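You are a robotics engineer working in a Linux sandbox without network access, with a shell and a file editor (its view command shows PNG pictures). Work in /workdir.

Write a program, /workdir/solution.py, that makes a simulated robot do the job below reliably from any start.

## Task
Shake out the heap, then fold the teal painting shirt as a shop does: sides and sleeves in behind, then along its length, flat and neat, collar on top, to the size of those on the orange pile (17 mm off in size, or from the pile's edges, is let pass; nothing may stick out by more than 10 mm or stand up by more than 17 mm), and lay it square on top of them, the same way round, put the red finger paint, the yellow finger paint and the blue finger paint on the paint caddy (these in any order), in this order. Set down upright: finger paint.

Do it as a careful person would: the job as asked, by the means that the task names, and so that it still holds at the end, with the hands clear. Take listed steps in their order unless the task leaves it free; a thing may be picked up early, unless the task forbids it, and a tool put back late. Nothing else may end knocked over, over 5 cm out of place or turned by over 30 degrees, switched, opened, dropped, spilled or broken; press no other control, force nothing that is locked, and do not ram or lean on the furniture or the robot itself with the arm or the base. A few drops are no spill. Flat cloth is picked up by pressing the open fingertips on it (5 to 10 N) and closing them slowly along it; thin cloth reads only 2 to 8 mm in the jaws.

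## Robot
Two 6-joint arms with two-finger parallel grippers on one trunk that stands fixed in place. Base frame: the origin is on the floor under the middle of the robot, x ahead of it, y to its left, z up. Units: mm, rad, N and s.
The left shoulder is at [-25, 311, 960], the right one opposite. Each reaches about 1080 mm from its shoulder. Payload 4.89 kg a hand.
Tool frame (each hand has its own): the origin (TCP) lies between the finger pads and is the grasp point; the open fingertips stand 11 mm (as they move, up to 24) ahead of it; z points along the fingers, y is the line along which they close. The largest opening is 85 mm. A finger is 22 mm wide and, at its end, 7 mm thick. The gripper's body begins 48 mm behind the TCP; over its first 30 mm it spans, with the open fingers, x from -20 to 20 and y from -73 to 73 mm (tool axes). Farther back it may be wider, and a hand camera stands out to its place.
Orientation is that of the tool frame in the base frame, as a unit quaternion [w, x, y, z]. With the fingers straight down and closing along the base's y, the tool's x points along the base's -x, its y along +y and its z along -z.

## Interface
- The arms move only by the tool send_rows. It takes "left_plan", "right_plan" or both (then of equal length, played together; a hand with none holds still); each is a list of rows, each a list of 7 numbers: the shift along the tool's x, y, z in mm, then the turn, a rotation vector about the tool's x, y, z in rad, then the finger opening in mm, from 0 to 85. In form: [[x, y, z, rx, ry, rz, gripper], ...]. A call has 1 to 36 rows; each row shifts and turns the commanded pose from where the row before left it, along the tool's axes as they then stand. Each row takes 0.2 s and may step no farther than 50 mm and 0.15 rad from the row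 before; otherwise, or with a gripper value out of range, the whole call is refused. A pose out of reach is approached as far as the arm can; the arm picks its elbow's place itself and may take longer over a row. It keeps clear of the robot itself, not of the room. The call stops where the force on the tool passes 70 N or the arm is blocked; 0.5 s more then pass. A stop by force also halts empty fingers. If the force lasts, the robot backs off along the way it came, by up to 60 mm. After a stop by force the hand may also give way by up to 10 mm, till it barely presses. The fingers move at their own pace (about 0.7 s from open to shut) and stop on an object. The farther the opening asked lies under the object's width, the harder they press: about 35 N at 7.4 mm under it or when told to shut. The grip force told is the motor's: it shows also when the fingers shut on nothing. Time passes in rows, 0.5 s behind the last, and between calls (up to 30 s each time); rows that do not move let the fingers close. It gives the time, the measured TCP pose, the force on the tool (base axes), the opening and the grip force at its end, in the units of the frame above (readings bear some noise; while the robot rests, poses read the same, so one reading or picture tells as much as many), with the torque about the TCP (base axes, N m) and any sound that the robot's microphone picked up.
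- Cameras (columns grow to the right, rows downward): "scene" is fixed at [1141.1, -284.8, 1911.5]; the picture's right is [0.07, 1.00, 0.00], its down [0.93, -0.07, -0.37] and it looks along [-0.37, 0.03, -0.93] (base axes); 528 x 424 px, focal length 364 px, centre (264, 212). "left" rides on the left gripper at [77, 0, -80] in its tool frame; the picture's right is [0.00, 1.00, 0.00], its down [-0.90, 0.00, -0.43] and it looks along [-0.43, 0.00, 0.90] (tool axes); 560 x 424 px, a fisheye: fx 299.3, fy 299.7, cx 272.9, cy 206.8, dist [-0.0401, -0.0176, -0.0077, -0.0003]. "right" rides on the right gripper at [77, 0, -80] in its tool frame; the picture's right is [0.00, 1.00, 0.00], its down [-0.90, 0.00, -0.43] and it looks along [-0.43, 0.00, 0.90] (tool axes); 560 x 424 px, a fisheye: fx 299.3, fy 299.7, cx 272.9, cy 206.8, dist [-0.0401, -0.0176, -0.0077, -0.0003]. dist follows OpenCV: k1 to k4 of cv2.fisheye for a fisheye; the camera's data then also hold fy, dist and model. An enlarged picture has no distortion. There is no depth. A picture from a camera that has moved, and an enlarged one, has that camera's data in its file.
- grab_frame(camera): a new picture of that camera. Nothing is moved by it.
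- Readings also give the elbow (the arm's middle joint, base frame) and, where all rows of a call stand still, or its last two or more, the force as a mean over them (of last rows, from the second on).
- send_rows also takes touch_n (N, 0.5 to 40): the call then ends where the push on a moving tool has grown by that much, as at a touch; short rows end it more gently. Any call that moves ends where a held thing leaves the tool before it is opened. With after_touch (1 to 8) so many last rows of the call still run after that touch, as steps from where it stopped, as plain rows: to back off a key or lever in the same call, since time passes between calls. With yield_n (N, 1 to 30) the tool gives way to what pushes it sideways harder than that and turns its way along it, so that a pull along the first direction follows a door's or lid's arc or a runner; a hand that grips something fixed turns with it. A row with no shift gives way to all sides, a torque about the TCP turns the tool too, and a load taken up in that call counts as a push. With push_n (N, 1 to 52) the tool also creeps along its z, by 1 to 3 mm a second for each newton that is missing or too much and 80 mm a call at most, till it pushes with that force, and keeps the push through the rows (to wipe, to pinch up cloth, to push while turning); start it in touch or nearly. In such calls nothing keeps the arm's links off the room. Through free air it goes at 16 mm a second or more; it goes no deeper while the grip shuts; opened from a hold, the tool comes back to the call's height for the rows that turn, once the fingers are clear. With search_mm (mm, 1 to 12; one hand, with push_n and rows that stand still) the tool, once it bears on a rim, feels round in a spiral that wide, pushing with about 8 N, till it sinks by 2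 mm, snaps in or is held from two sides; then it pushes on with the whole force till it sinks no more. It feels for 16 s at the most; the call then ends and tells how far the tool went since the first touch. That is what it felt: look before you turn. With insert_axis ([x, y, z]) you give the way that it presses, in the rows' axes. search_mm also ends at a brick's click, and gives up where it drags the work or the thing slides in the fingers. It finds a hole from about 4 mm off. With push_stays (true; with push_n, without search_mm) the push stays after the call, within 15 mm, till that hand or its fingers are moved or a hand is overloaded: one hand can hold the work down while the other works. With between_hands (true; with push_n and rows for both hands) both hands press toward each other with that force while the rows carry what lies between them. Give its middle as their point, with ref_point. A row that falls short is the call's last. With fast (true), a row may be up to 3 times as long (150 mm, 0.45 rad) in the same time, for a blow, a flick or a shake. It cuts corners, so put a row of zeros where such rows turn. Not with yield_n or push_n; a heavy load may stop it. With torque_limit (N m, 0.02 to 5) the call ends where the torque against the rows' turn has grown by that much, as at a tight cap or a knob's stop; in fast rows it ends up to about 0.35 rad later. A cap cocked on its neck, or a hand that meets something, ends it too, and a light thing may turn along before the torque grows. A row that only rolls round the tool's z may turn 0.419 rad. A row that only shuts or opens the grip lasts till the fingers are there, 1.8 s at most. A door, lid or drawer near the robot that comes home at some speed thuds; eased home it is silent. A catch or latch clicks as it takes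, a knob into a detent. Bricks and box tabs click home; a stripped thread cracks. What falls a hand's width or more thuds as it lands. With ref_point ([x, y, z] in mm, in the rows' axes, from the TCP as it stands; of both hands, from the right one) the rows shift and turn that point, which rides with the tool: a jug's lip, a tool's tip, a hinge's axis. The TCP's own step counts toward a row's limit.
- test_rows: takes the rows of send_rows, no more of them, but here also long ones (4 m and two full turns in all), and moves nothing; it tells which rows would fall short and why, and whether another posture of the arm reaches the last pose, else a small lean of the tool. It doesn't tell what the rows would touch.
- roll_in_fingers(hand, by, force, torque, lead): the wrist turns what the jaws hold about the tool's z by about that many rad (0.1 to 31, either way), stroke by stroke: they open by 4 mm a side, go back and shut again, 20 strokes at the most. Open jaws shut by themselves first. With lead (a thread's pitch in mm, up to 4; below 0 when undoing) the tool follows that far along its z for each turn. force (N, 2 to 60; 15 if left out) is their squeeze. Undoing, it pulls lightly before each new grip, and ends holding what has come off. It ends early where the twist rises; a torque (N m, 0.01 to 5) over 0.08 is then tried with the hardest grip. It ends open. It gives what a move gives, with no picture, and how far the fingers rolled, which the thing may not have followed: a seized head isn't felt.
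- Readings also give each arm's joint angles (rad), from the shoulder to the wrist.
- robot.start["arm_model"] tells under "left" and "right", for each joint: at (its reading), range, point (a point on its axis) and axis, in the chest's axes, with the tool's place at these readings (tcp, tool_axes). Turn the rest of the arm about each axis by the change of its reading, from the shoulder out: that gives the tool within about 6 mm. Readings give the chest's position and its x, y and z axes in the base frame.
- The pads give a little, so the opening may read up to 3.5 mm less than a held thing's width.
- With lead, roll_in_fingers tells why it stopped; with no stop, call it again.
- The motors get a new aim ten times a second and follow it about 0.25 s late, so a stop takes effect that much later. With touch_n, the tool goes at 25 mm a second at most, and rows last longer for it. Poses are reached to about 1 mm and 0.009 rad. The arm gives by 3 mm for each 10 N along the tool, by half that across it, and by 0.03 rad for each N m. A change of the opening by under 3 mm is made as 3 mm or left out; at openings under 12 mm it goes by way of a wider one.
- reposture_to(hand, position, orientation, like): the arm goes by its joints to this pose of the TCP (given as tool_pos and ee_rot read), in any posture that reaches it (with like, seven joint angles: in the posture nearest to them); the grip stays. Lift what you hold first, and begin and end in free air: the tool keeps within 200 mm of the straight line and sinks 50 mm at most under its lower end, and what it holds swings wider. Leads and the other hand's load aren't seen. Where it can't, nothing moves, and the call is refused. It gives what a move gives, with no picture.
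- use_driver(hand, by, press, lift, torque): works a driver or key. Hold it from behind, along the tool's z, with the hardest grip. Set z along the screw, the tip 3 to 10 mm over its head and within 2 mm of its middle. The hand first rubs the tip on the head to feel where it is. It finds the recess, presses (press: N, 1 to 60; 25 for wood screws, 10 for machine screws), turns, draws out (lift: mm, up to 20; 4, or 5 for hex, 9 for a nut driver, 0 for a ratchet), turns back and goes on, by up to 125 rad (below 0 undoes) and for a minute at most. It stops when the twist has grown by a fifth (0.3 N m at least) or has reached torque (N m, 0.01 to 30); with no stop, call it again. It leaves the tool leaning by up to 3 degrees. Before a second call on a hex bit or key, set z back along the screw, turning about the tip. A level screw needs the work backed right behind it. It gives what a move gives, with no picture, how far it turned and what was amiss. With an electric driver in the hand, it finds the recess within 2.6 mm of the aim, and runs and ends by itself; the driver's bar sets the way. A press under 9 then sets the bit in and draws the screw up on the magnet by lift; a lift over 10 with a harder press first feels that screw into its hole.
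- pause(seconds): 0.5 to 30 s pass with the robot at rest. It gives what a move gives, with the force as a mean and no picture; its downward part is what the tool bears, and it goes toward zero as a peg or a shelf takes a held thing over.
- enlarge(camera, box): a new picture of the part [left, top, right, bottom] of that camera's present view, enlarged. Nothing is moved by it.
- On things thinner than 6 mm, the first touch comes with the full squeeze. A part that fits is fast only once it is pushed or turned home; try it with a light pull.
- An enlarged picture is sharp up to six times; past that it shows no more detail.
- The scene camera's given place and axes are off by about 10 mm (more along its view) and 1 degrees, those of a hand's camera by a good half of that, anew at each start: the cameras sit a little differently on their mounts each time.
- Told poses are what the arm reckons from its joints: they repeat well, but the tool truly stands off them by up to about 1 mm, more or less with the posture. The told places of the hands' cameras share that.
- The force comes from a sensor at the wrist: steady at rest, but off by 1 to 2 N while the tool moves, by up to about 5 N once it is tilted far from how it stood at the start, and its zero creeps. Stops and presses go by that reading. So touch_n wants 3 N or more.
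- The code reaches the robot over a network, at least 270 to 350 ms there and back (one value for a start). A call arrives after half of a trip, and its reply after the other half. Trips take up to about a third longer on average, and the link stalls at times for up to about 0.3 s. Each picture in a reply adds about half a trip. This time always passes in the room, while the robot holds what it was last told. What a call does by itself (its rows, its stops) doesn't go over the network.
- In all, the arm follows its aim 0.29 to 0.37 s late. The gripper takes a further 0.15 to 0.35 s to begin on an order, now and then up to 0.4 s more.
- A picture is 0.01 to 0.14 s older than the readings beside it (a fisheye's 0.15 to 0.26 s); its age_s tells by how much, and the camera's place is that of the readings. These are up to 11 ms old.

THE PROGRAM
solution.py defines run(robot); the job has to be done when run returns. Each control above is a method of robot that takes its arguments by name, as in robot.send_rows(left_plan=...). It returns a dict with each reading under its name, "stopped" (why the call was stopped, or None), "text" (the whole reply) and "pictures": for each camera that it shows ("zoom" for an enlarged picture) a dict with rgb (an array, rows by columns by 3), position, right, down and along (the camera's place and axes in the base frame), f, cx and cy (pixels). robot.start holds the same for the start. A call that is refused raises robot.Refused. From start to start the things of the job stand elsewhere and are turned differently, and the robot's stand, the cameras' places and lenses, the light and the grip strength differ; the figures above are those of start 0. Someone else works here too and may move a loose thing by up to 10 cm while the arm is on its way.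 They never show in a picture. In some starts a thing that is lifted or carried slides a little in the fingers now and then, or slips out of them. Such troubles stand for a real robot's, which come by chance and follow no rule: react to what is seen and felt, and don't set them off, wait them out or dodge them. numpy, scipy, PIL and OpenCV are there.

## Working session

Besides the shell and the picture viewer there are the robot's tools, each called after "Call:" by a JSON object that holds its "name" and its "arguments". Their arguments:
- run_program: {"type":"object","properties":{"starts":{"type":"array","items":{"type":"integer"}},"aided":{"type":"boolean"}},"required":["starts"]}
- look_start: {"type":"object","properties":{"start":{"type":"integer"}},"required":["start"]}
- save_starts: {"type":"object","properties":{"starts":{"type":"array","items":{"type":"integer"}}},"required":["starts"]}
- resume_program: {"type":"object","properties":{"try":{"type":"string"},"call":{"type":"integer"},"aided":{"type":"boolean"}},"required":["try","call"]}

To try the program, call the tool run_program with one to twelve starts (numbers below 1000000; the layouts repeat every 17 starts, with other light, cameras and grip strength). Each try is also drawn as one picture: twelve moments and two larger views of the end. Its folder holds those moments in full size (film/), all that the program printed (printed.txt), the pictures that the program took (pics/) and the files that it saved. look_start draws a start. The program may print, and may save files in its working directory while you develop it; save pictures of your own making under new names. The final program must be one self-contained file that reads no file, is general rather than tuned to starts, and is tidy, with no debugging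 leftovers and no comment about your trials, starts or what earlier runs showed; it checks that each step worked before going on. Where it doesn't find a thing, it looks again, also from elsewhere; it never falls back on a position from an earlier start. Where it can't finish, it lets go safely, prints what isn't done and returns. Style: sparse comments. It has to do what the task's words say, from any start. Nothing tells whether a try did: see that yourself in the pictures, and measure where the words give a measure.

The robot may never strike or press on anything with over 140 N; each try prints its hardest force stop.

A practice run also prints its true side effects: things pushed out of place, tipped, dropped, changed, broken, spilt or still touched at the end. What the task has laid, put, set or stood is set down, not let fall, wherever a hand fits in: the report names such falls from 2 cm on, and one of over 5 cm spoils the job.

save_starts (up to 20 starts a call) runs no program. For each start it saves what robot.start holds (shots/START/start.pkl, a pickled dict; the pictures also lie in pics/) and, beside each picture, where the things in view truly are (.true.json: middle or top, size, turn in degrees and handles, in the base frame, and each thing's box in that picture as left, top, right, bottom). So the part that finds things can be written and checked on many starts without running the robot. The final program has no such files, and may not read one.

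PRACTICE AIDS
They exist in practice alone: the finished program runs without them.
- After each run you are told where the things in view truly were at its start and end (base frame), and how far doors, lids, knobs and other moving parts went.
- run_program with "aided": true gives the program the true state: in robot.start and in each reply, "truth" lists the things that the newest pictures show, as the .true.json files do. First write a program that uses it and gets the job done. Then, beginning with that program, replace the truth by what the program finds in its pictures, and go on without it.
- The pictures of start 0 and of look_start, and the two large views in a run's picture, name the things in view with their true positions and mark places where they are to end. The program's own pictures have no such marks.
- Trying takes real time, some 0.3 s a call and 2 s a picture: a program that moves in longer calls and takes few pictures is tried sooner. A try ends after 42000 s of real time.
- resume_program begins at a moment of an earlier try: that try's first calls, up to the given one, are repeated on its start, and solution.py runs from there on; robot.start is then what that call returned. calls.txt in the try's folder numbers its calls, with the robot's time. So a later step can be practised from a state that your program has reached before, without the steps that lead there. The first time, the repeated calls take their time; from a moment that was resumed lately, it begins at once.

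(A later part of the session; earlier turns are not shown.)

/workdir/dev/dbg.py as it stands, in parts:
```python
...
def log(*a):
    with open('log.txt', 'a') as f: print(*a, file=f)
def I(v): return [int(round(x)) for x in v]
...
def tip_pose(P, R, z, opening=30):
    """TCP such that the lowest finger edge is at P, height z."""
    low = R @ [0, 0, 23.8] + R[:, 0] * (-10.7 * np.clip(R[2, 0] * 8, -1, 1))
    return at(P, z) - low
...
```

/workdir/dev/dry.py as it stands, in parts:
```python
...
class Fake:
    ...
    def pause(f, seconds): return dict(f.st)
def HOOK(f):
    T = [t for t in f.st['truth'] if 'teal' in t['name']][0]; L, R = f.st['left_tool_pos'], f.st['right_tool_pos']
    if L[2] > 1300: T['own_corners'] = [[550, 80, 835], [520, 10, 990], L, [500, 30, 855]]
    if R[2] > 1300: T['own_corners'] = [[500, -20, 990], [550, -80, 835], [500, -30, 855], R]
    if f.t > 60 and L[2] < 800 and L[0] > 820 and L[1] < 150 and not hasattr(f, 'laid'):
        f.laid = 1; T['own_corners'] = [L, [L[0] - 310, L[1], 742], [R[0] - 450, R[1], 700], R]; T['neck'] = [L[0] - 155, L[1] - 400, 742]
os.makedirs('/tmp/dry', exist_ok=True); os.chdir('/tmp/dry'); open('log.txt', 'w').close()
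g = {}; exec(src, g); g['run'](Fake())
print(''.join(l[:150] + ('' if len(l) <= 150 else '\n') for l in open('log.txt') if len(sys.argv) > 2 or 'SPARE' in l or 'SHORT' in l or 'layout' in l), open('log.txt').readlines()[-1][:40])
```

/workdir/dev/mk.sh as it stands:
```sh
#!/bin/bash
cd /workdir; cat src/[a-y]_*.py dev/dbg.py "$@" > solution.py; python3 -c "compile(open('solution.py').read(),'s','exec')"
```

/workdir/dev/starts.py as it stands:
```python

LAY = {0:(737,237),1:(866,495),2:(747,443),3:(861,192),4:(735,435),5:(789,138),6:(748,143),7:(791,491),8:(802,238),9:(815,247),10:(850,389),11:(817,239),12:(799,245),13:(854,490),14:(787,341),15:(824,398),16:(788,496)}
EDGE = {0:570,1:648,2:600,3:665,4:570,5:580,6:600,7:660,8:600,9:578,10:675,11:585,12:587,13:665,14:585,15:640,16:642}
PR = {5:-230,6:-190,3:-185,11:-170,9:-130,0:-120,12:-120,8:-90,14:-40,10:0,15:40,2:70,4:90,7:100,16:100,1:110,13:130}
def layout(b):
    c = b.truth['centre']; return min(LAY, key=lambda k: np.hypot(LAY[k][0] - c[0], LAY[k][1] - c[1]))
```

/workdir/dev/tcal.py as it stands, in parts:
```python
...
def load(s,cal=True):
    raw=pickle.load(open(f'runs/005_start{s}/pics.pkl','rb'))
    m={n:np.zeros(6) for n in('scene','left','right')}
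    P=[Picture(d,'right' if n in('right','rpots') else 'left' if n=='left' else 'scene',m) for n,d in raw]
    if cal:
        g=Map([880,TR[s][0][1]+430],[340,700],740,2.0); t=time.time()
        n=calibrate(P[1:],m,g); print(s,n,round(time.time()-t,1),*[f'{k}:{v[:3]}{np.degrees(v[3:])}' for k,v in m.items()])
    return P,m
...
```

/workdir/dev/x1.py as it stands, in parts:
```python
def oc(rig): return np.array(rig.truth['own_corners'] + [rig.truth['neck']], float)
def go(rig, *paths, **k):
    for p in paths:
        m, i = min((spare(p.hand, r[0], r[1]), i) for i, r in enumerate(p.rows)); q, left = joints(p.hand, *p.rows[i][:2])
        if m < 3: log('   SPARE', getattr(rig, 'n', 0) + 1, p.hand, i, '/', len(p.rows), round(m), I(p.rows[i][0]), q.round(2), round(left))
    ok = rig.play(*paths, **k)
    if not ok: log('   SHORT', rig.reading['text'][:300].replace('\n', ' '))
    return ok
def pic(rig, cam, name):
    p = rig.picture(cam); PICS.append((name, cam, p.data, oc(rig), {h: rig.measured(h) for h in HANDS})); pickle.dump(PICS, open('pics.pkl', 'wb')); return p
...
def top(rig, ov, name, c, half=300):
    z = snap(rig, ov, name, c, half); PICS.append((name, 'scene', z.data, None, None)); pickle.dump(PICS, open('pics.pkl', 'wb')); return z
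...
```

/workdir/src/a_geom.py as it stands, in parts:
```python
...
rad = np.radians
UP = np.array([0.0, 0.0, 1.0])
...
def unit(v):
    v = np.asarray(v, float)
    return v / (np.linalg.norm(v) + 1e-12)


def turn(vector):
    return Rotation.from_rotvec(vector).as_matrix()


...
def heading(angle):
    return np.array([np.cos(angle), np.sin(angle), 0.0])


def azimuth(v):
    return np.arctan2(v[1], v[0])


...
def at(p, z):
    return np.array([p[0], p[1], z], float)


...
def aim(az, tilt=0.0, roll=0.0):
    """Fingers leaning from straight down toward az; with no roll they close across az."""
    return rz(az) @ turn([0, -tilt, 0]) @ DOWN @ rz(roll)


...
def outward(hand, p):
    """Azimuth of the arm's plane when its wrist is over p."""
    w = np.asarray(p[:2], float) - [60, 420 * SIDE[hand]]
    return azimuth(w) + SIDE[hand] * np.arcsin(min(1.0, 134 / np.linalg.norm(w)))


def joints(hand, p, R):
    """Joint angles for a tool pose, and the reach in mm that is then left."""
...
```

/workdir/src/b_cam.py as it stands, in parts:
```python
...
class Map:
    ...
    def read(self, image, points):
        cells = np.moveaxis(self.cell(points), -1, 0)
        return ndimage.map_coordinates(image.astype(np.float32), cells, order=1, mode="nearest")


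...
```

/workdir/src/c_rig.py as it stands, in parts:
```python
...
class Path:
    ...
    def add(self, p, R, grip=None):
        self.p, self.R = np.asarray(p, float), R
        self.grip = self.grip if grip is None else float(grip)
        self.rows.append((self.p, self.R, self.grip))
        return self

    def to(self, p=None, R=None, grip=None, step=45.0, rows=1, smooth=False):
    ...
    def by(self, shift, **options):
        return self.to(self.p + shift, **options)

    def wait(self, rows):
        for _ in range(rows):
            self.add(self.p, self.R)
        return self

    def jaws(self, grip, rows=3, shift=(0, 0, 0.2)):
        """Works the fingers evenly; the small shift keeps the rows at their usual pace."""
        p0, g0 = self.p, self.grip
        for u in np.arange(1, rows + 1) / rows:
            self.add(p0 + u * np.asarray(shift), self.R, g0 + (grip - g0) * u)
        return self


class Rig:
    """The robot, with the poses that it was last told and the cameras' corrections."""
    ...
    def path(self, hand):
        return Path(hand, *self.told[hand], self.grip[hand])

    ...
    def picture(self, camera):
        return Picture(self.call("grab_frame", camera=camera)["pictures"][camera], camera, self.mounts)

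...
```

Call:
{"name": "run_program", "arguments": {"starts": [0,9,12,14,2,1], "aided": true}}

```text
start 0: the program ran to its end; ended at 94 s after 39 calls; force stops 0; side effects: paint shirt is still touched; picture: runs/009_start0/film.png
truly, at the start (base frame, mm): teal painting shirt middle [737.0, 237.0, 772.0], its own corners (two of the hem, then the upper outer ends) [[652.0, 223.0, 742.0], [729.0, 241.0, 741.0], [783.0, 137.0, 741.0], [681.0, 311.0, 741.0]], the middle of its top edge [826.0, 207.0, 742.0], 21% lying open; finger paint middle [767.0, -667.0, 772.0], turned -73.0 degrees; paint caddy middle [957.0, -681.0, 761.0], turned 20.0 degrees; finger paint middle [787.0, -749.0, 772.0], turned -73.0 degrees; finger paint middle [666.0, -760.0, 769.0], turned -111.0 degrees
truly, at the end (base frame, mm): teal painting shirt middle [824.0, -295.0, 748.0], its own corners (two of the hem, then the upper outer ends) [[667.0, -463.0, 742.0], [627.0, -203.0, 742.0], [758.0, -145.0, 747.0], [938.0, -470.0, 756.0]], the middle of its top edge [818.0, -303.0, 746.0], 61% lying open; finger paint middle [767.0, -667.0, 772.0], turned -73.0 degrees; paint caddy middle [957.0, -681.0, 761.0], turned 20.0 degrees; finger paint middle [787.0, -749.0, 772.0], turned -73.0 degrees; finger paint middle [666.0, -760.0, 769.0], turned -111.0 degrees; folded painting shirt middle [902.0, -45.0, 750.0], turned -92.0 degrees; folded painting shirt middle [891.0, -37.0, 771.0], turned -90.0 degrees

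start 9: the program crashed; ended at 60 s after 23 calls; force stops 0; side effects: paint shirt is still touched; picture: runs/009_start9/film.png
truly, at the start (base frame, mm): teal painting shirt middle [815.0, 247.0, 772.0], its own corners (two of the hem, then the upper outer ends) [[731.0, 228.0, 742.0], [807.0, 250.0, 741.0], [868.0, 149.0, 741.0], [755.0, 318.0, 741.0]], the middle of its top edge [906.0, 222.0, 742.0], 20% lying open; finger paint middle [768.0, -658.0, 772.0], turned -9.0 degrees; paint caddy middle [871.0, -707.0, 761.0], turned -87.0 degrees; finger paint middle [748.0, -755.0, 772.0], turned -87.0 degrees; finger paint middle [679.0, -714.0, 772.0], turned -87.0 degrees
truly, at the end (base frame, mm): teal painting shirt middle [521.0, -93.0, 1155.0], its own corners (two of the hem, then the upper outer ends) [[515.0, -30.0, 1274.0], [522.0, -73.0, 1015.0], [584.0, -128.0, 919.0], [522.0, -58.0, 1329.0]], the middle of its top edge [543.0, -53.0, 1130.0], 11% lying open; finger paint middle [768.0, -658.0, 772.0], turned -9.0 degrees; paint caddy middle [871.0, -707.0, 761.0], turned -87.0 degrees; finger paint middle [748.0, -755.0, 772.0], turned -87.0 degrees; finger paint middle [679.0, -714.0, 772.0], turned -87.0 degrees
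solution.py:524: RuntimeWarning: invalid value encountered in sqrt
  span = np.linalg.norm(rig.told['left'][0] - rig.told['right'][0]); dy = np.sqrt(span ** 2 - 70 ** 2); log('span', span)
Traceback (most recent call last):
  File "solution.py", line 532, in run
    go(rig, l, r)
    ~~^^^^^^^^^^^
  File "solution.py", line 432, in go
    ok = rig.play(*paths, **k)
  File "solution.py", line 354, in play
    path.to(*row, rows=max(1, int(np.ceil(parts / limit))), step=None)
                              ~~~^^^^^^^^^^^^^^^^^^^^^^^^
ValueError: cannot convert float NaN to integer

start 12: the program crashed; ended at 60 s after 19 calls; force stops 0; side effects: paint shirt is still touched; picture: runs/009_start12/film.png
truly, at the start (base frame, mm): teal painting shirt middle [799.0, 245.0, 772.0], its own corners (two of the hem, then the upper outer ends) [[714.0, 229.0, 742.0], [791.0, 249.0, 741.0], [847.0, 146.0, 741.0], [742.0, 318.0, 741.0]], the middle of its top edge [889.0, 217.0, 742.0], 21% lying open; finger paint middle [727.0, -703.0, 772.0], turned -71.0 degrees; paint caddy middle [907.0, -658.0, 761.0], turned -124.0 degrees; finger paint middle [742.0, -774.0, 772.0], turned 54.0 degrees; finger paint middle [672.0, -764.0, 772.0], turned -71.0 degrees
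truly, at the end (base frame, mm): teal painting shirt middle [513.0, -88.0, 1151.0], its own corners (two of the hem, then the upper outer ends) [[526.0, -25.0, 1287.0], [538.0, -69.0, 1011.0], [550.0, -148.0, 910.0], [522.0, -58.0, 1331.0]], the middle of its top edge [559.0, -62.0, 1128.0], 11% lying open; finger paint middle [727.0, -703.0, 772.0], turned -71.0 degrees; paint caddy middle [907.0, -658.0, 761.0], turned -124.0 degrees; finger paint middle [742.0, -774.0, 772.0], turned 54.0 degrees; finger paint middle [672.0, -764.0, 772.0], turned -71.0 degrees
solution.py:524: RuntimeWarning: invalid value encountered in sqrt
  span = np.linalg.norm(rig.told['left'][0] - rig.told['right'][0]); dy = np.sqrt(span ** 2 - 70 ** 2); log('span', span)
Traceback (most recent call last):
  File "solution.py", line 532, in run
    go(rig, l, r)
    ~~^^^^^^^^^^^
  File "solution.py", line 432, in go
    ok = rig.play(*paths, **k)
  File "solution.py", line 354, in play
    path.to(*row, rows=max(1, int(np.ceil(parts / limit))), step=None)
                              ~~~^^^^^^^^^^^^^^^^^^^^^^^^
ValueError: cannot convert float NaN to integer

start 14: the program ran to its end; ended at 117 s after 39 calls; force stops 0; side effects: paint shirt is still touched; picture: runs/009_start14/film.png
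truly, at the start (base frame, mm): teal painting shirt middle [787.0, 341.0, 772.0], its own corners (two of the hem, then the upper outer ends) [[703.0, 322.0, 742.0], [779.0, 344.0, 741.0], [839.0, 243.0, 741.0], [728.0, 412.0, 741.0]], the middle of its top edge [878.0, 316.0, 742.0], 21% lying open; finger paint middle [757.0, -604.0, 772.0], turned 29.0 degrees; paint caddy middle [925.0, -622.0, 761.0], turned -106.0 degrees; finger paint middle [756.0, -699.0, 772.0], turned -81.0 degrees; finger paint middle [683.0, -666.0, 772.0], turned -81.0 degrees; folded painting shirt middle [886.0, 71.0, 771.0], turned -104.0 degrees; folded painting shirt middle [893.0, 60.0, 750.0], turned -107.0 degrees
truly, at the end (base frame, mm): teal painting shirt middle [737.0, -72.0, 765.0], its own corners (two of the hem, then the upper outer ends) [[735.0, -83.0, 745.0], [678.0, -79.0, 747.0], [683.0, -73.0, 756.0], [808.0, -238.0, 748.0]], the middle of its top edge [687.0, -80.0, 771.0], 25% lying open; finger paint middle [757.0, -604.0, 772.0], turned 29.0 degrees; paint caddy middle [925.0, -622.0, 761.0], turned -106.0 degrees; finger paint middle [756.0, -699.0, 772.0], turned -81.0 degrees; finger paint middle [683.0, -666.0, 772.0], turned -81.0 degrees; folded painting shirt middle [886.0, 71.0, 771.0], turned -104.0 degrees; folded painting shirt middle [893.0, 60.0, 750.0], turned -107.0 degrees

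start 2: the program ran to its end; ended at 118 s after 39 calls; force stops 0; side effects: paint shirt is still touched; picture: runs/009_start2/film.png
truly, at the start (base frame, mm): teal painting shirt middle [747.0, 443.0, 772.0], its own corners (two of the hem, then the upper outer ends) [[660.0, 436.0, 742.0], [739.0, 448.0, 741.0], [785.0, 340.0, 741.0], [697.0, 522.0, 741.0]], the middle of its top edge [833.0, 407.0, 742.0], 21% lying open; finger paint middle [770.0, -502.0, 772.0], turned -99.0 degrees; paint caddy middle [947.0, -587.0, 761.0], turned -26.0 degrees; finger paint middle [768.0, -584.0, 772.0], turned 72.0 degrees; finger paint middle [692.0, -531.0, 772.0], turned -99.0 degrees; paint board middle [803.0, -550.0, 743.0], turned -99.0 degrees; folded painting shirt middle [907.0, 173.0, 771.0], turned -84.0 degrees; folded painting shirt middle [921.0, 169.0, 750.0], turned -87.0 degrees
truly, at the end (base frame, mm): teal painting shirt middle [711.0, -4.0, 769.0], its own corners (two of the hem, then the upper outer ends) [[761.0, -45.0, 742.0], [691.0, -19.0, 742.0], [718.0, -37.0, 744.0], [681.0, -130.0, 741.0]], the middle of its top edge [678.0, -65.0, 751.0], 21% lying open; finger paint middle [770.0, -502.0, 772.0], turned -99.0 degrees; paint caddy middle [947.0, -587.0, 761.0], turned -26.0 degrees; finger paint middle [768.0, -584.0, 772.0], turned 72.0 degrees; finger paint middle [692.0, -531.0, 772.0], turned -99.0 degrees; folded painting shirt middle [907.0, 173.0, 771.0], turned -84.0 degrees; folded painting shirt middle [921.0, 169.0, 750.0], turned -87.0 degrees

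start 1: the program ran to its end; ended at 135 s after 44 calls; force stops 0; side effects: paint shirt is still touched; picture: runs/009_start1/film.png
truly, at the start (base frame, mm): teal painting shirt middle [866.0, 495.0, 772.0], its own corners (two of the hem, then the upper outer ends) [[781.0, 479.0, 742.0], [858.0, 499.0, 741.0], [914.0, 396.0, 741.0], [809.0, 568.0, 741.0]], the middle of its top edge [956.0, 467.0, 742.0], 20% lying open; finger paint middle [833.0, -443.0, 772.0], turned -97.0 degrees; paint caddy middle [1002.0, -512.0, 761.0], turned -17.0 degrees; finger paint middle [825.0, -535.0, 772.0], turned -80.0 degrees; finger paint middle [757.0, -474.0, 772.0], turned -97.0 degrees; folded painting shirt middle [926.0, 199.0, 771.0], turned -89.0 degrees; folded painting shirt middle [937.0, 191.0, 750.0], turned -92.0 degrees
truly, at the end (base frame, mm): teal painting shirt middle [792.0, -3.0, 780.0], its own corners (two of the hem, then the upper outer ends) [[749.0, 56.0, 742.0], [734.0, 19.0, 742.0], [836.0, -79.0, 758.0], [763.0, -38.0, 741.0]], the middle of its top edge [770.0, -121.0, 742.0], 23% lying open; finger paint middle [833.0, -443.0, 772.0], turned -97.0 degrees; paint caddy middle [1002.0, -512.0, 761.0], turned -17.0 degrees; finger paint middle [825.0, -535.0, 772.0], turned -80.0 degrees; finger paint middle [757.0, -474.0, 772.0], turned -97.0 degrees; folded painting shirt middle [926.0, 199.0, 771.0], turned -89.0 degrees; folded painting shirt middle [937.0, 191.0, 750.0], turned -92.0 degrees
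```

```bash
cd /workdir; cut -c1-190 runs/009_start0/log.txt | head -30; for s in 9 12 14 2 1; do echo == $s; grep -E "SHORT|SPARE|span" runs/009_start$s/log.txt | cut -c1-260 | head -4; done; cat > dev/pk.py <<'E'
import pickle,sys,cv2,numpy as np
out,cols,scale=sys.argv[1],int(sys.argv[2]),float(sys.argv[3]); names=sys.argv[4].split(','); ims=[]
for r in sys.argv[5:]:
    for e in pickle.load(open(f'/workdir/runs/{r}/pics.pkl','rb')):
        if e[0] in names or names==['all']:
            im=np.zeros((424,560,3),np.uint8); a=e[2]['rgb']; im[:a.shape[0],:a.shape[1]]=a
            im=cv2.resize(im,None,fx=scale,fy=scale,interpolation=cv2.INTER_AREA); cv2.putText(im,r[-7:]+' '+e[0],(3,12),0,.42,(255,255,0),1); ims.append(im)
while len(ims)%cols: ims.append(np.zeros_like(ims[0]))
cv2.imwrite(out,np.vstack([np.hstack(ims[i:i+cols]) for i in range(0,len(ims),cols)])[...,::-1])
E
python3 dev/pk.py /tmp/m.png 5 0.6 hangL,hangL2,near,hangR,turn,hangR2,held,two 009_start0 009_start9 009_start14
```

```text
1 grab r1 t=None  T[652,223,742][729,241,741][783,137,741][681,311,741][826,207,742] 0.21 848
layout 0 var 0 az 0.4311387407187821
2 send r25 t=5.1 |l[780,145,765]F[0,0,6]o31.9|r[540,-260,900]F[2,-2,0]o60.4 T[652,223,742][729,241,741][784,137,741][681,311,741][826,207,742] 0.21 847
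3 send r46 t=7.2 |l[780,144,766]F[0,0,8]o2.3 T[652,223,742][729,241,741][782,144,741][681,311,741][827,207,742] 0.2 846
4 send r110 t=12.9 |l[520,60,1335]F[0,0,-1]o2.3 T[497,73,844][569,38,1003][522,60,1306][581,56,865][488,33,1083] 0.1 1323
5 grab r10 t=None  T[490,87,845][566,43,1002][522,60,1306][571,64,864][486,35,1083] 0.1 1323
6 send r75 t=18.0 |l[520,60,1335]F[0,0,0]o2.3 T[542,84,842][518,8,1000][520,58,1305][543,2,863][492,87,1079] 0.1 1323
7 grab r5 t=None 
8 send r25 t=20.4 |r[529,-74,914]F[2,-1,-1]o55.1 T[543,84,842][517,8,1000][520,58,1305][542,2,863][492,87,1079] 0.1 1323
9 grab r6 t=None  T[543,84,842][517,9,1000][520,59,1305][542,3,863][492,88,1080] 0.1 1323
10 send r49 t=24.4 |r[542,3,869]F[2,-2,0]o3.0 T[535,91,843][520,11,999][520,58,1305][542,8,863][487,85,1080] 0.09 1323
11 send r121 t=32.2 |l[499,160,930]F[1,-1,1]o44.8|r[519,-60,1335]F[0,0,0]o3.0 T[529,-45,1024][608,-51,868][506,18,900][516,-61,1328][502,-80,1128] 0.12 1356
12 send r21 t=34.4 |l[540,220,1010]F[0,0,2]o40.7 T[529,-45,1024][607,-56,868][509,19,900][516,-61,1328][501,-79,1127] 0.13 1356
13 grab r4 t=None  T[528,-45,1024][607,-53,868][508,18,900][516,-61,1328][500,-79,1127] 0.12 1356
14 send r35 t=38.0 |r[520,-59,1335]F[0,0,-1]o3.0 T[520,-41,1024][594,-14,868][465,3,901][518,-62,1328][516,-83,1127] 0.13 1356
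15 grab r5 t=None  T[518,-41,1024][593,-22,867][464,6,901][518,-62,1328][513,-83,1126] 0.12 1356
16 send r23 t=40.4 |l[504,36,1069]F[1,1,3]o40.7 T[519,-44,1025][587,-10,867][457,-15,902][518,-62,1328][520,-89,1129] 0.12 1356
17 grab r5 t=None  T[517,-42,1024][580,2,867][458,-11,902][518,-63,1328][520,-87,1128] 0.12 1356
18 send r109 t=48.0 |l[517,-42,1023]F[1,1,2]o2.3 T[546,-87,1027][559,-30,864][484,-66,899][518,-63,1328][499,-116,1136] 0.11 1356
19 grab r7 t=None  T[546,-87,1027][559,-30,864][484,-66,899][518,-62,1328][499,-116,1136] 0.11 1356
span 311.53490976132997
20 send r106 t=54.7 |l[510,-154,1054]F[1,0,1]o2.3|r[509,-458,1125]F[1,0,0]o3.0 T[523,-454,815][582,-211,775][518,-152,913][508,-459,1117][521,-309,964] 0.16 1148
21 send r46 t=57.6 |l[511,-154,1055]F[1,0,0]o2.3|r[510,-458,1125]F[0,0,0]o3.0 T[528,-457,815][589,-213,776][511,-162,911][508,-459,1117][517,-309,965] 0.16 1148
22 grab r5 t=None  T[528,-458,815][591,-213,776][511,-162,911][508,-459,1117][518,-310,965] 0.16 1148
23 send r87 t=63.2 |l[862,-155,786]F[0,0,0]o2.3|r[931,-459,776]F[-1,1,1]o3.0 T[673,-468,742][624,-193,742][761,-141,751][932,-458,768][823,-307,746] 0.61 801
24 send r42 t=68.2 |l[520,45,1000]F[1,0,0]o30.4|r[519,-715,1000]F[0,0,0]o30.0 T[673,-471,742][626,-195,742][761,-143,750][945,-474,758][822,-312,746] 0.64 778
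25 enla r1 t=None 
pinch [620, -245, 742] [826, -218, 746]
26 send r23 t=74.8 |l[621,-244,765]F[0,0,4]o30.4|r[826,-218,767]F[-2,0,8]o30.4
27 send r108 t=80.7 |l[621,-244,765]F[0,0,5]o2.7|r[826,-217,768]F[0,1,10]o4.9 T[668,-463,742][628,-207,742][761,-148,747][938,-470,756][820,-298,746] 0.61 779
== 9
span 65.64297372910525
== 12
span 62.60990336999413
== 14
span 295.2710619075293
   SHORT time: 83.7 left_tool_pos: [689.8, -73.4, 834.7] left_ee_rot: [0.1, 0.612, 0.783, -0.052] left_force: [0.1, 0.0, 0.6] left_wrist_torque: [0.0, 0.04, -0.04] left_opening: 2.0 left_grip_force: 43.7 left_joint angles: [0.452, 0.803, 0.0, 1.309, 2.29, 1.42
   SPARE 32 right 6 / 13 -20 [535, -399, 866] [-0.53  0.35  0.    2.67  3.67  1.04 -1.99] 622
   SPARE 38 right 25 / 38 -51 [702, 85, 882] [0.68 1.42 0.   0.   0.74 2.22 0.92] -51
== 2
span 294.4995755514768
   SPARE 32 right 9 / 13 -10 [534, -391, 933] [-0.5   0.03  0.    2.63  3.32  1.06 -1.97] 609
   SHORT time: 109.0 left_tool_pos: [519.6, 269.6, 1000.8] left_ee_rot: [0.329, 0.674, 0.625, 0.217] left_force: [-1.5, -0.4, 0.2] left_mean force: [-1.45, -0.39, 0.09] left_wrist_torque: [0.02, -0.12, 0.09] left_opening: 21.6 left_grip_force: 0.1 left_joint a
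   SPARE 38 right 25 / 38 -144 [717, 191, 882] [0.75 1.43 0.   0.   0.72 2.18 0.99] -144
== 1
span 296.98653168115214
   SPARE 43 right 25 / 39 -202 [765, 227, 882] [0.75 1.44 0.   0.   0.73 2.18 0.98] -202
   SHORT time: 134.8 left_tool_pos: [525.4, 484.1, 999.3] left_ee_rot: [0.423, 0.466, 0.73, -0.267] left_force: [1.9, -2.2, 0.0] left_wrist_torque: [0.18, 0.16, -0.16] left_opening: 22.3 left_grip_force: 0.0 left_joint angles: [-0.894, 0.044, 0.0, 2.073, 1.47,
```

View /tmp/m.png

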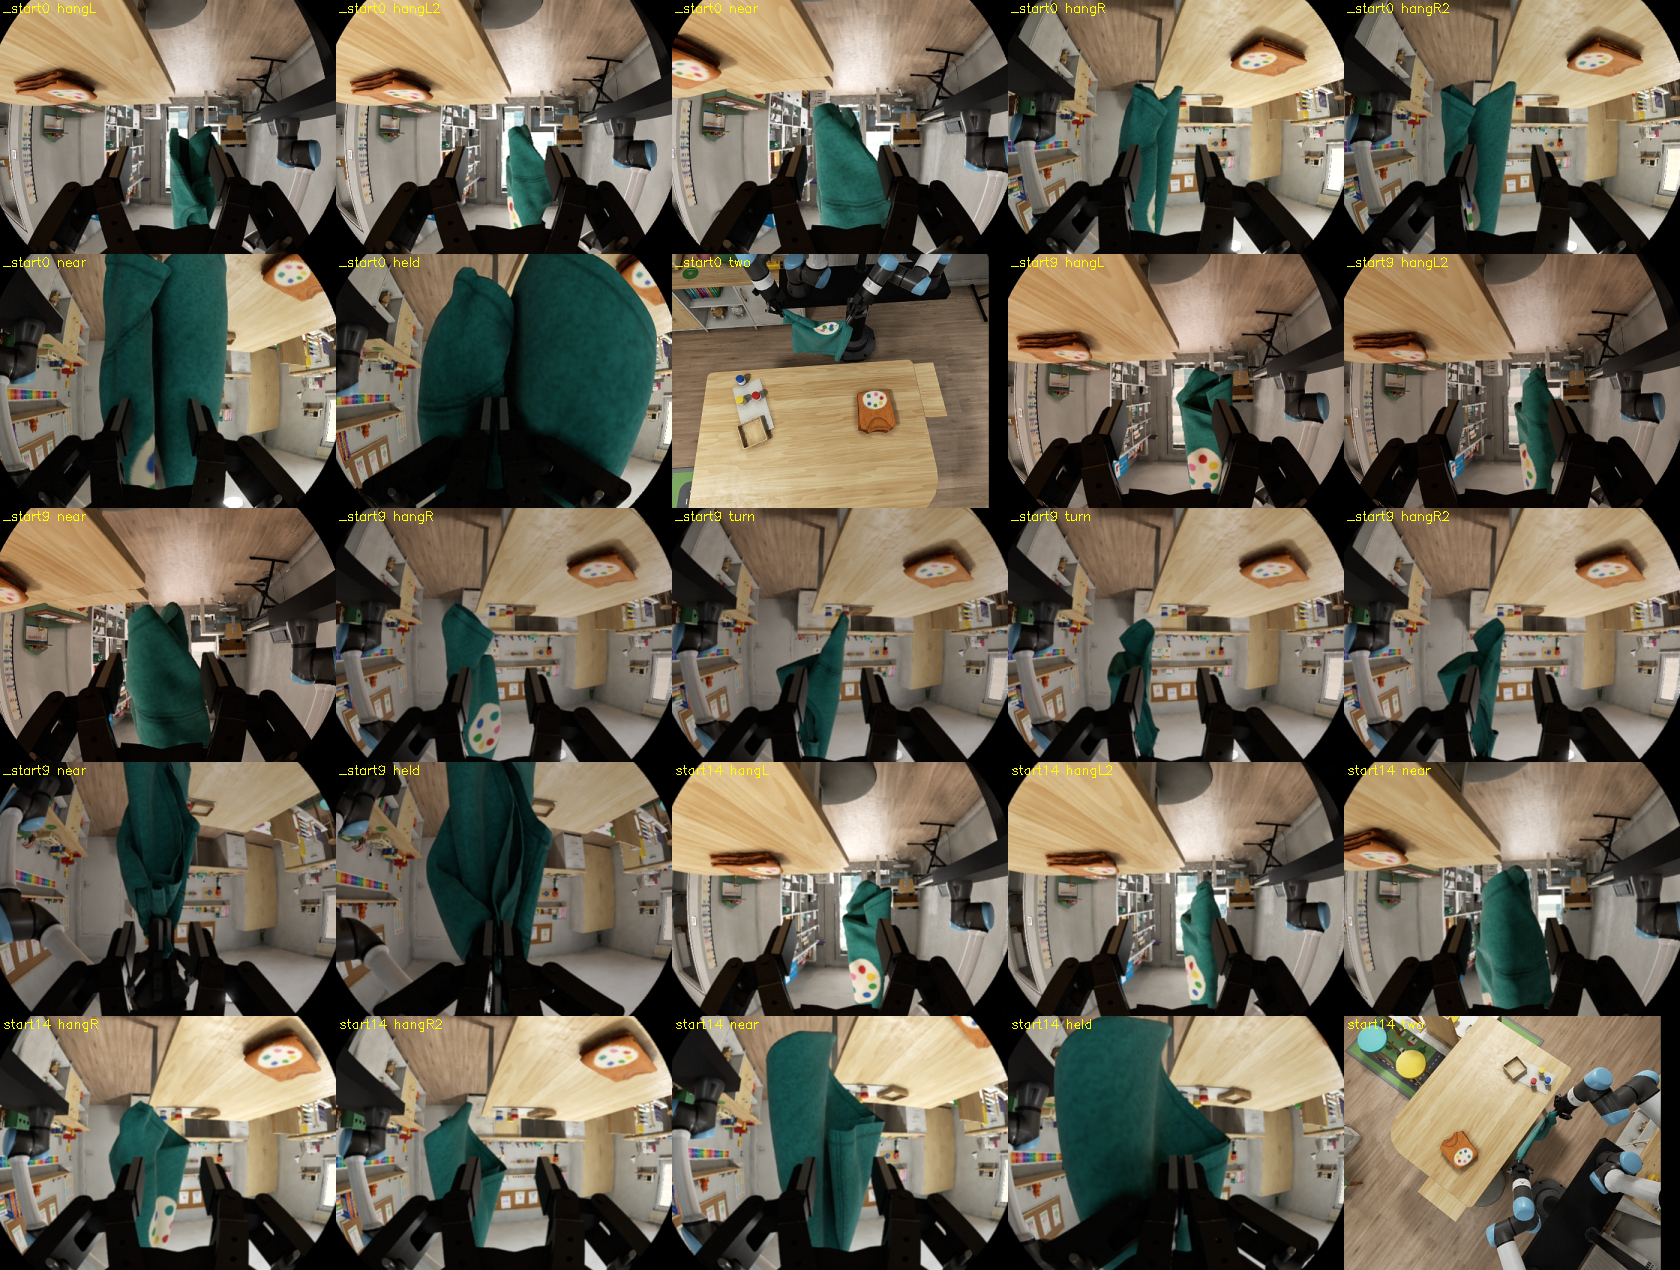

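```bash
cd /workdir
cat > dev/x3.py <<'E'

def tool_at(H, R): return np.asarray(H, float) - 22 * R[:, 2]
def leaned(hand, H, R0, margin=30):
    axis = np.cross(heading(outward(hand, H)), UP); best = None
    for t in np.arange(0, 86):
        R = turn(axis * rad(t)) @ R0; left = joints(hand, tool_at(H, R), R)[1]
        if left > margin - t * 0.3: return R
        if best is None or left > best[0]: best = left, R
    return best[1]
def carry(paths, keys):
    """keys: (middle, azimuth of left->right, span, height difference, yaws, rows)"""
    l, r = paths
    for (a, b) in zip(keys, keys[1:]):
        for u in np.arange(1, b[-1] + 1) / b[-1]:
            m, az, span, dz, yl, yr = [np.asarray(p, float) * (1 - u) + np.asarray(q, float) * u for p, q in zip(a[:-1], b[:-1])]
            e = heading(az) * span / 2 + UP * dz / 2
            for p, H, y in ((l, m - e, yl), (r, m + e, yr)):
                R = leaned(p.hand, H, aim(y)); p.add(tool_at(H, R), R)
    return l, r
def pinch2(rig, A, RA, B, RB, op=30, z=739):
    l, r = rig.path('left'), rig.path('right')
    for p, P, R in ((l, A, RA), (r, B, RB)): p.to(tip_pose(P, R, 810), R, op)
    n = max(len(l.rows), len(r.rows))
    for p, P, R in ((l, A, RA), (r, B, RB)): p.wait(n - len(p.rows)).to(tip_pose(P, R, 752), rows=3).to(tip_pose(P, R, z), rows=3).wait(1)
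    go(rig, l, r); go(rig, rig.path('left').to(grip=0), rig.path('right').to(grip=0))
def both(rig): return rig.path('left'), rig.path('right')
def lay2(rig, ov, C, edge, pr):
    q = oc(rig); v = unit(at(q[1] - q[0], 0)); u = np.cross(v, UP)
    A, B = q[1] - 6 * v + 12 * u, q[0] + 6 * v + 12 * u
    pinch2(rig, A, aim(rad(-90)), B, aim(rad(-90)))
    span = np.linalg.norm((A - B)[:2]); m = (A + B) / 2; a0 = azimuth(B - A); xm = edge + 20 + span / 2
    y0 = max(pr - 450, 420 - np.sqrt(1005 ** 2 - (edge - 40) ** 2)); y1 = y0 + 425; h = np.pi / 2
    K = [(at(m, 742), a0, span, 0, -h, -h, 0), (at(m, 800), a0, span, 0, -h, -h, 2), (at(m, 1030) + [90, 30, 0], a0, span, 0, -h, -h, 6), (at(m, 1230) + [90, 60, 0], a0, span, 0, -h, -h, 6),
         ([xm, y0 + 30, 1215], 0, span, 0, -.6, 0, 14), ([xm, y0, 1215], 0, span, 0, -.6, 0, 2), ([xm, y0, 1215], 0, span, 0, -.6, 0, 4)]
    go(rig, *carry(both(rig), K)); pic(rig, 'scene', 'hem')
    K = [K[-1], ([xm, y0 + 10, 1165], 0, span, 0, -.6, 0, 2), ([xm, y1 - 50, 810], 0, span, 0, -.3, 0, 16), ([xm, y1 + 5, 775], 0, span - 5, 45, -.3, 0, 4)]
    l, r = carry(both(rig), K)
    l.jaws(24, 1).wait(2).by([0, 15, 60]).to([520, pr + 330, 1000]); r.jaws(24, 1).wait(2).by([0, 15, 80]).to([600, pr - 560, 1020])
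    go(rig, l, r); top(rig, ov, 's1', C)
def sides(rig, ov, C, edge, pr):
    q = oc(rig); u = unit(at((q[0] + q[1]) / 2 - q[4], 0)); v = np.cross(UP, u)
    A = q[1] - 62 * v - 14 * u; B = q[4] + 92 * v + 22 * u; log('pinch', I(A), I(B))
    az = azimuth(-u); h = np.pi / 2
    pinch2(rig, A, aim(az), B, aim(az + np.pi))
    span = np.linalg.norm((A - B)[:2]) + 3; m = (A + B) / 2; a0 = azimuth(B - A); xn = edge + 25; w = 184; ym = pr - 35 - span / 2
    k = lambda x, z, n: ([x, ym, 740 + z], -h, span, 0, -h, h, n)
    K = [(at(m, 742), a0, span, 0, az, az + np.pi, 0), (at(m, 790), a0, span, 0, -h, h, 2), (at(m, 1020) + [60, 0, 0], -h, span, 0, -h, h, 8), (at(m, 1130) + [30, 0, 0], -h, span, 0, -h, h, 4), k(xn + 30, 360, 6), k(xn + 30, 360, 4)]
    go(rig, *carry(both(rig), K)); pic(rig, 'scene', 'lineA')
    K = [K[-1], k(xn + 36, 330, 2), k(xn + w + 8, w, 8), k(xn + w + 8, w, 1), k(xn + 60, 60, 8), k(xn - 8, 8, 6)]
    l, r = carry(both(rig), K)
    for p, y in ((l, 200), (r, -560)): p.jaws(20, 1).wait(2).by([-5, 0, 50], rows=2).to([520, pr + y, 1000])
    go(rig, l, r); top(rig, ov, 's2', C)
    return np.array([xn + w / 2, ym - span / 2 - 47 + 222])
def length(rig, ov, C, M):
    R = aim(0)
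    go(rig, rig.path('right').to(tip_pose(M, R, 810), R, 40).to(tip_pose(M, R, 760), rows=2).to(tip_pose(M, R, 740), rows=4).wait(1)); go(rig, rig.path('right').to(grip=0))
    go(rig, rig.path('right').to(tip_pose(M, R, 990), step=25).wait(3), rig.path('left').to([M[0] - 60, M[1] + 250, 880], aim(rad(-70), rad(60)), 85)); pic(rig, 'left', 'pack')
    R2 = turn([-.9, 0, 0]) @ R
    go(rig, rig.path('right').to(tip_pose(M + [0, 10], R, 955), rows=3).to(tip_pose(M + [0, 215], R2, 756), R2, step=20).jaws(25, 1).wait(2).by(-50 * R2[:, 2]).by([0, 0, 80]).to([520, M[1] - 200, 1000]), rig.path('left').by([-100, 250, 100]))
    top(rig, ov, 's3', C)
E
cat > dev/e8.py <<'E'

def run(robot):
    rig = Rig(robot); ov = rig.picture('scene'); edge, pr = 570, -120; C = [edge + 200, pr - 170]
    lay2(rig, ov, C, edge, pr)
    M = sides(rig, ov, C, edge, pr)
    length(rig, ov, C, M)
E
dev/mk.sh dev/starts.py dev/x1.py dev/x3.py dev/e8.py
python3 - <<'E'
s=open('/workdir/dev/dry.py').read()
i,j=s.index('def HOOK'),s.index('os.makedirs')
s=s[:i]+'''def HOOK(f): pass
if os.path.exists('/workdir/dev/hook.py'): exec(open('/workdir/dev/hook.py').read())
'''+s[j:]
s=s.replace("g['run'](Fake())","F = Fake(); HOOK(F); g['run'](F)")
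open('/workdir/dev/dry.py','w').write(s)
E
cat > dev/hook.py <<'E'
def HOOK(f):
    T = [t for t in f.st['truth'] if 'teal' in t['name']][0]
    if f.t == 0:
        T['own_corners'] = [[635,-525,742],[633,-205,751],[917,-163,749],[899,-582,745]]; T['neck'] = [812,-353,746]
        for h, p, q in (('left', [600,49,998], [0.277,0.277,0.897,-0.101]), ('right', [600,-600,999], [0,0,1,0])): f.start[h + '_tool_pos'] = f.st[h + '_tool_pos'] = p; f.start[h + '_ee_rot'] = f.st[h + '_ee_rot'] = q
    if f.t > 20: T['own_corners'] = [[890,-20,782],[580,-20,742],[600,-400,742],[900,-400,742]]; T['neck'] = [735,-420,742]
E
python3 dev/dry.py 0 v
```

```text
1 grab r0 t=0.0  T[635,-525,742][633,-205,751][917,-163,749][899,-582,745][812,-353,746] 0.21 848
2 send r0 t=5.0 |l[645,-211,763]F[0,0,0]o30.0|r[647,-519,763]F[0,0,0]o30.0
3 send r0 t=6.4 |l[645,-211,763]F[0,0,0]o2.5|r[647,-519,763]F[0,0,0]o2.5
4 send r0 t=14.4 |l[579,-421,1229]F[0,0,0]o2.5|r[890,-432,1236]F[0,0,0]o2.5
5 grab r0 t=14.4 
6 send r0 t=22.8 |l[520,210,1000]F[0,0,0]o24.0|r[738,-355,963]F[0,0,0]o24.0
7 send r0 t=25.6 |l[520,210,1000]F[0,0,0]o24.0|r[600,-680,1020]F[0,0,0]o24.0
8 enla r0 t=25.6 
pinch [642, -34, 742] [643, -398, 742]
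9 send r0 t=30.6 |l[642,-34,763]F[0,0,0]o30.0|r[643,-398,763]F[0,0,0]o30.0
10 send r0 t=32.0 |l[642,-34,763]F[0,0,0]o2.5|r[643,-398,763]F[0,0,0]o2.5
11 send r0 t=38.0 |l[624,-154,1122]F[0,0,0]o2.5|r[625,-522,1122]F[0,0,0]o2.5
12 grab r0 t=38.0 
13 send r0 t=46.4 |l[529,46,974]F[0,0,0]o20.0|r[520,-680,1000]F[0,0,0]o20.0
14 send r0 t=47.8 |l[520,80,1000]F[0,0,0]o20.0|r[520,-680,1000]F[0,0,0]o20.0
15 enla r0 t=47.8 
16 send r0 t=52.8 |r[687,-347,764]F[0,0,0]o40.0
17 send r0 t=54.2 |r[687,-347,764]F[0,0,0]o2.5
18 send r0 t=58.0 |l[627,-97,880]F[0,0,0]o85.0|r[687,-347,1014]F[0,0,0]o2.5
19 grab r0 t=58.0 
20 send r0 t=66.4 |l[527,153,980]F[0,0,0]o85.0|r[548,-468,980]F[0,0,0]o25.0
21 send r0 t=68.0 |l[527,153,980]F[0,0,0]o85.0|r[520,-547,1000]F[0,0,0]o25.0
22 enla r0 t=68.0 
 22 enla r0 t=68.0 
```

Call:
{"name": "resume_program", "arguments": {"try": "004_start0", "call": 24, "aided": true}}

```text
start 0: the program ran to its end; ended at 104 s after 19 calls; force stops 0; side effects: none; picture: runs/010_start0/film.png
truly, at the start (base frame, mm): teal painting shirt middle [737.0, 237.0, 772.0], its own corners (two of the hem, then the upper outer ends) [[652.0, 223.0, 742.0], [729.0, 241.0, 741.0], [783.0, 137.0, 741.0], [681.0, 311.0, 741.0]], the middle of its top edge [826.0, 207.0, 742.0], 21% lying open; finger paint middle [767.0, -667.0, 772.0], turned -73.0 degrees; paint caddy middle [957.0, -681.0, 761.0], turned 20.0 degrees; finger paint middle [787.0, -749.0, 772.0], turned -73.0 degrees; finger paint middle [666.0, -760.0, 769.0], turned -111.0 degrees
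truly, at the end (base frame, mm): teal painting shirt middle [836.0, -393.0, 763.0], its own corners (two of the hem, then the upper outer ends) [[777.0, -417.0, 793.0], [821.0, -348.0, 748.0], [651.0, -374.0, 754.0], [965.0, -418.0, 741.0]], the middle of its top edge [772.0, -425.0, 743.0], 25% lying open; finger paint middle [767.0, -667.0, 772.0], turned -73.0 degrees; paint caddy middle [957.0, -681.0, 761.0], turned 20.0 degrees; finger paint middle [787.0, -749.0, 772.0], turned -73.0 degrees; finger paint middle [666.0, -760.0, 769.0], turned -111.0 degrees; folded painting shirt middle [890.0, -13.0, 771.0], turned -84.0 degrees; folded painting shirt middle [908.0, -30.0, 750.0], turned -88.0 degrees
```

```bash
cd /workdir; cut -c1-330 runs/010_start0/log.txt | head -9
```

```text
1 grab r1 t=None  T[635,-525,742][633,-205,751][917,-163,749][899,-582,745][812,-353,746] 0.7 774
2 send r11 t=60.9 |l[645,-211,765]F[-1,1,4]o30.4|r[647,-519,765]F[-1,0,6]o30.8 T[635,-525,743][634,-204,750][917,-163,749][899,-582,745][812,-353,746] 0.7 774
3 send r58 t=66.8 |l[645,-211,766]F[1,0,5]o3.0|r[648,-519,766]F[1,0,7]o3.4 T[648,-527,743][644,-210,750][903,-160,749][897,-584,743][802,-353,746] 0.67 773
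4 send r71 t=74.7 |l[579,-408,1230]F[2,0,1]o3.0|r[891,-434,1235]F[-1,2,0]o3.4 T[908,-435,1218][586,-418,1219][556,-454,893][928,-451,867][726,-418,812] 0.13 1233
   SHORT time: 74.7 left_tool_pos: [579.3, -408.2, 1229.8] left_ee_rot: [0.351, 0.266, 0.869, -0.226] left_force: [2.3, -0.1, 1.4] left_wrist_torque: [0.21, 0.32, -0.08] left_opening: 3.0 left_grip_force: 10.4 left_joint angles: [0.873, 0.923, 0.0, 0.401, 2.189, 1.573, 0.278] left_elbow: [272.0, 156.0, 1215.
5 grab r3 t=None  T[908,-435,1218][586,-418,1219][559,-457,893][914,-481,870][726,-425,812] 0.11 1233
6 send r12 t=76.4 |l[580,-408,1229]F[2,1,1]o3.0|r[891,-432,1226]F[-1,0,0]o3.4 T[908,-433,1208][586,-418,1218][547,-450,892][909,-469,859][714,-424,807] 0.11 1232
   SHORT time: 76.4 left_tool_pos: [579.6, -408.0, 1228.8] left_ee_rot: [0.351, 0.266, 0.869, -0.226] left_force: [2.1, 0.6, 1.2] left_wrist_torque: [0.12, 0.28, -0.09] left_opening: 3.0 left_grip_force: 10.4 left_joint angles: [0.873, 0.923, 0.0, 0.407, 2.192, 1.573, 0.278] left_elbow: [272.0, 156.0, 1217.2
7 enla r5 t=None  T[908,-433,1207][586,-418,1218][549,-445,892][920,-460,858][714,-423,807] 0.12 1232
```

View /workdir/runs/010_start0/film.png

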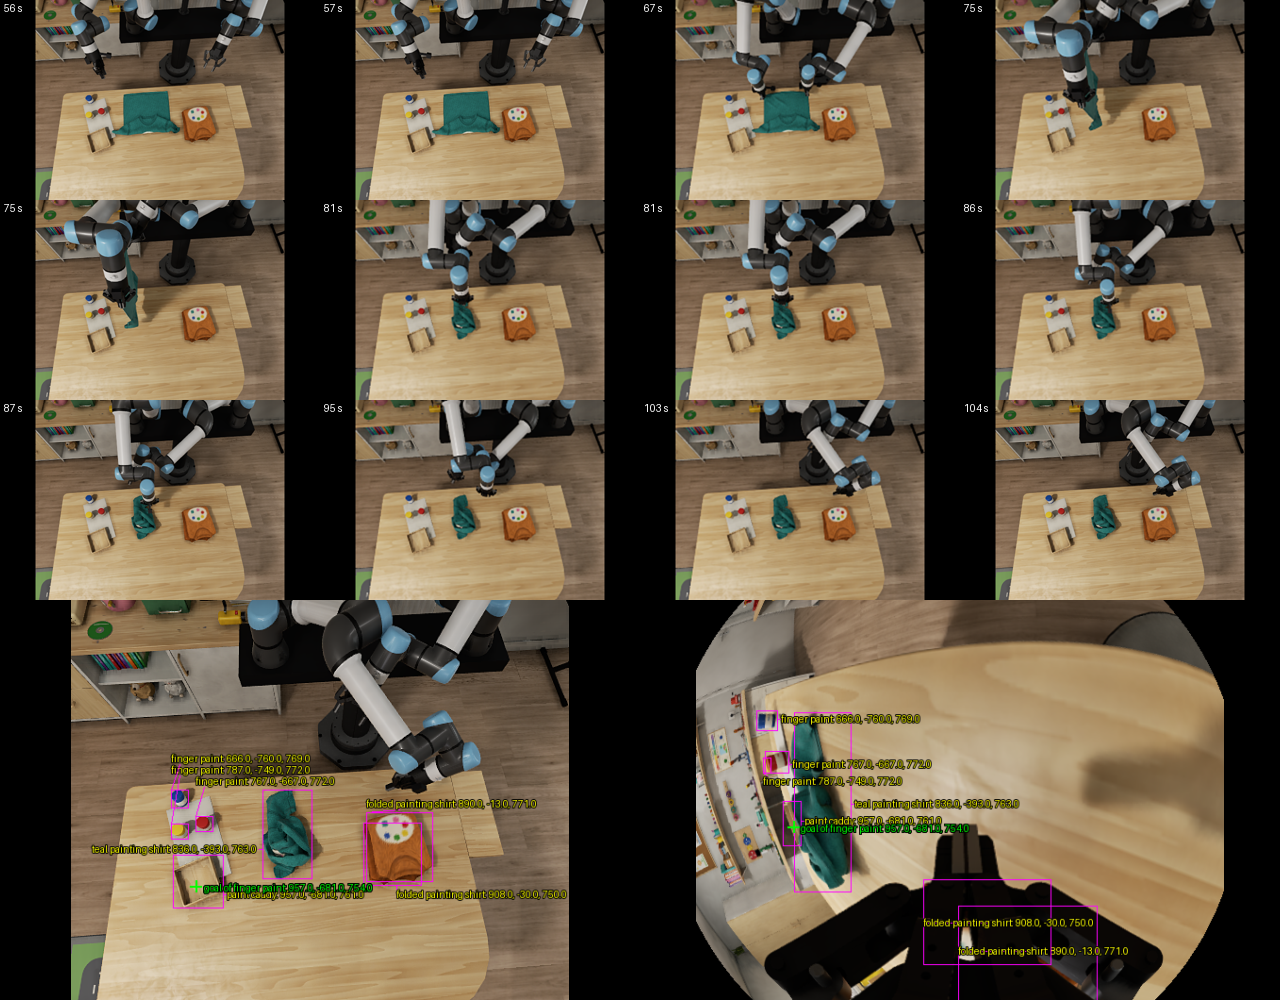

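```bash
cd /workdir; cat runs/010_start0/calls.txt | sed -n 24,34p | cut -c1-400; python3 - <<'E'
import pickle,numpy as np
P=pickle.load(open('runs/010_start0/pics.pkl','rb'))
s=pickle.load(open('shots/0/start.pkl','rb'))
m=s['arm_model']['right']
for k in m: print(k, np.round(np.array(m[k],float),2).tolist() if k!='slides' else m[k])
print(s['text'][:100], s.keys())
E
```

```text
24 56.1 s enlarge
25 56.6 s grab_frame
26 60.9 s send_rows
27 66.8 s send_rows
28 74.7 s send_rows
29 75.0 s grab_frame
30 76.4 s send_rows
31 76.7 s enlarge
32 79.3 s send_rows
33 81.0 s send_rows
34 86.4 s send_rows
at [-0.77, -0.04, 0.0, 1.87, 1.83, 1.57, -0.77]
range [[-2.97, 2.97], [-1.66, 1.95], [0.0, 0.0], [0.03, 2.86], [-1.15, 4.76], [-2.97, 2.97], [-3.05, 3.05]]
point [[60.0, -420.0, 0.0], [156.3, -321.1, 0.0], [156.3, -321.1, 0.0], [52.0, -402.4, 424.6], [323.4, -666.6, 323.6], [412.0, -575.6, 323.6], [483.7, -645.5, 223.8]]
axis [[0.0, 0.0, 1.0], [0.7, 0.72, 0.0], [0.0, 0.0, 0.0], [0.7, 0.72, 0.0], [-0.7, -0.72, 0.0], [-0.72, 0.7, -0.0], [0.0, -0.0, -1.0]]
slides [False, False, False, False, False, False, False]
tcp [483.8, -645.8, 81.7]
tool_axes [[-1.0, 0.0, -0.0], [0.0, 1.0, -0.0], [0.0, -0.0, -1.0]]
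time: 0.0
left_tool_pos: [469.2, -69.7, 1108.4]
left_ee_rot: [0.0, 0.0, 1.0, 0.0]
left_force: [0.0,  dict_keys(['stopped', 'text', 'time', 'left_tool_pos', 'left_ee_rot', 'left_force', 'left_wrist_torque', 'left_opening', 'left_grip_force', 'left_joint angles', 'left_elbow', 'right_tool_pos', 'right_ee_rot', 'right_force', 'right_wrist_torque', 'right_opening', 'right_grip_force', 'right_joint angles', 'right_elbow', 'chest position', 'chest axes', 'pictures', 'arm_model'])
```

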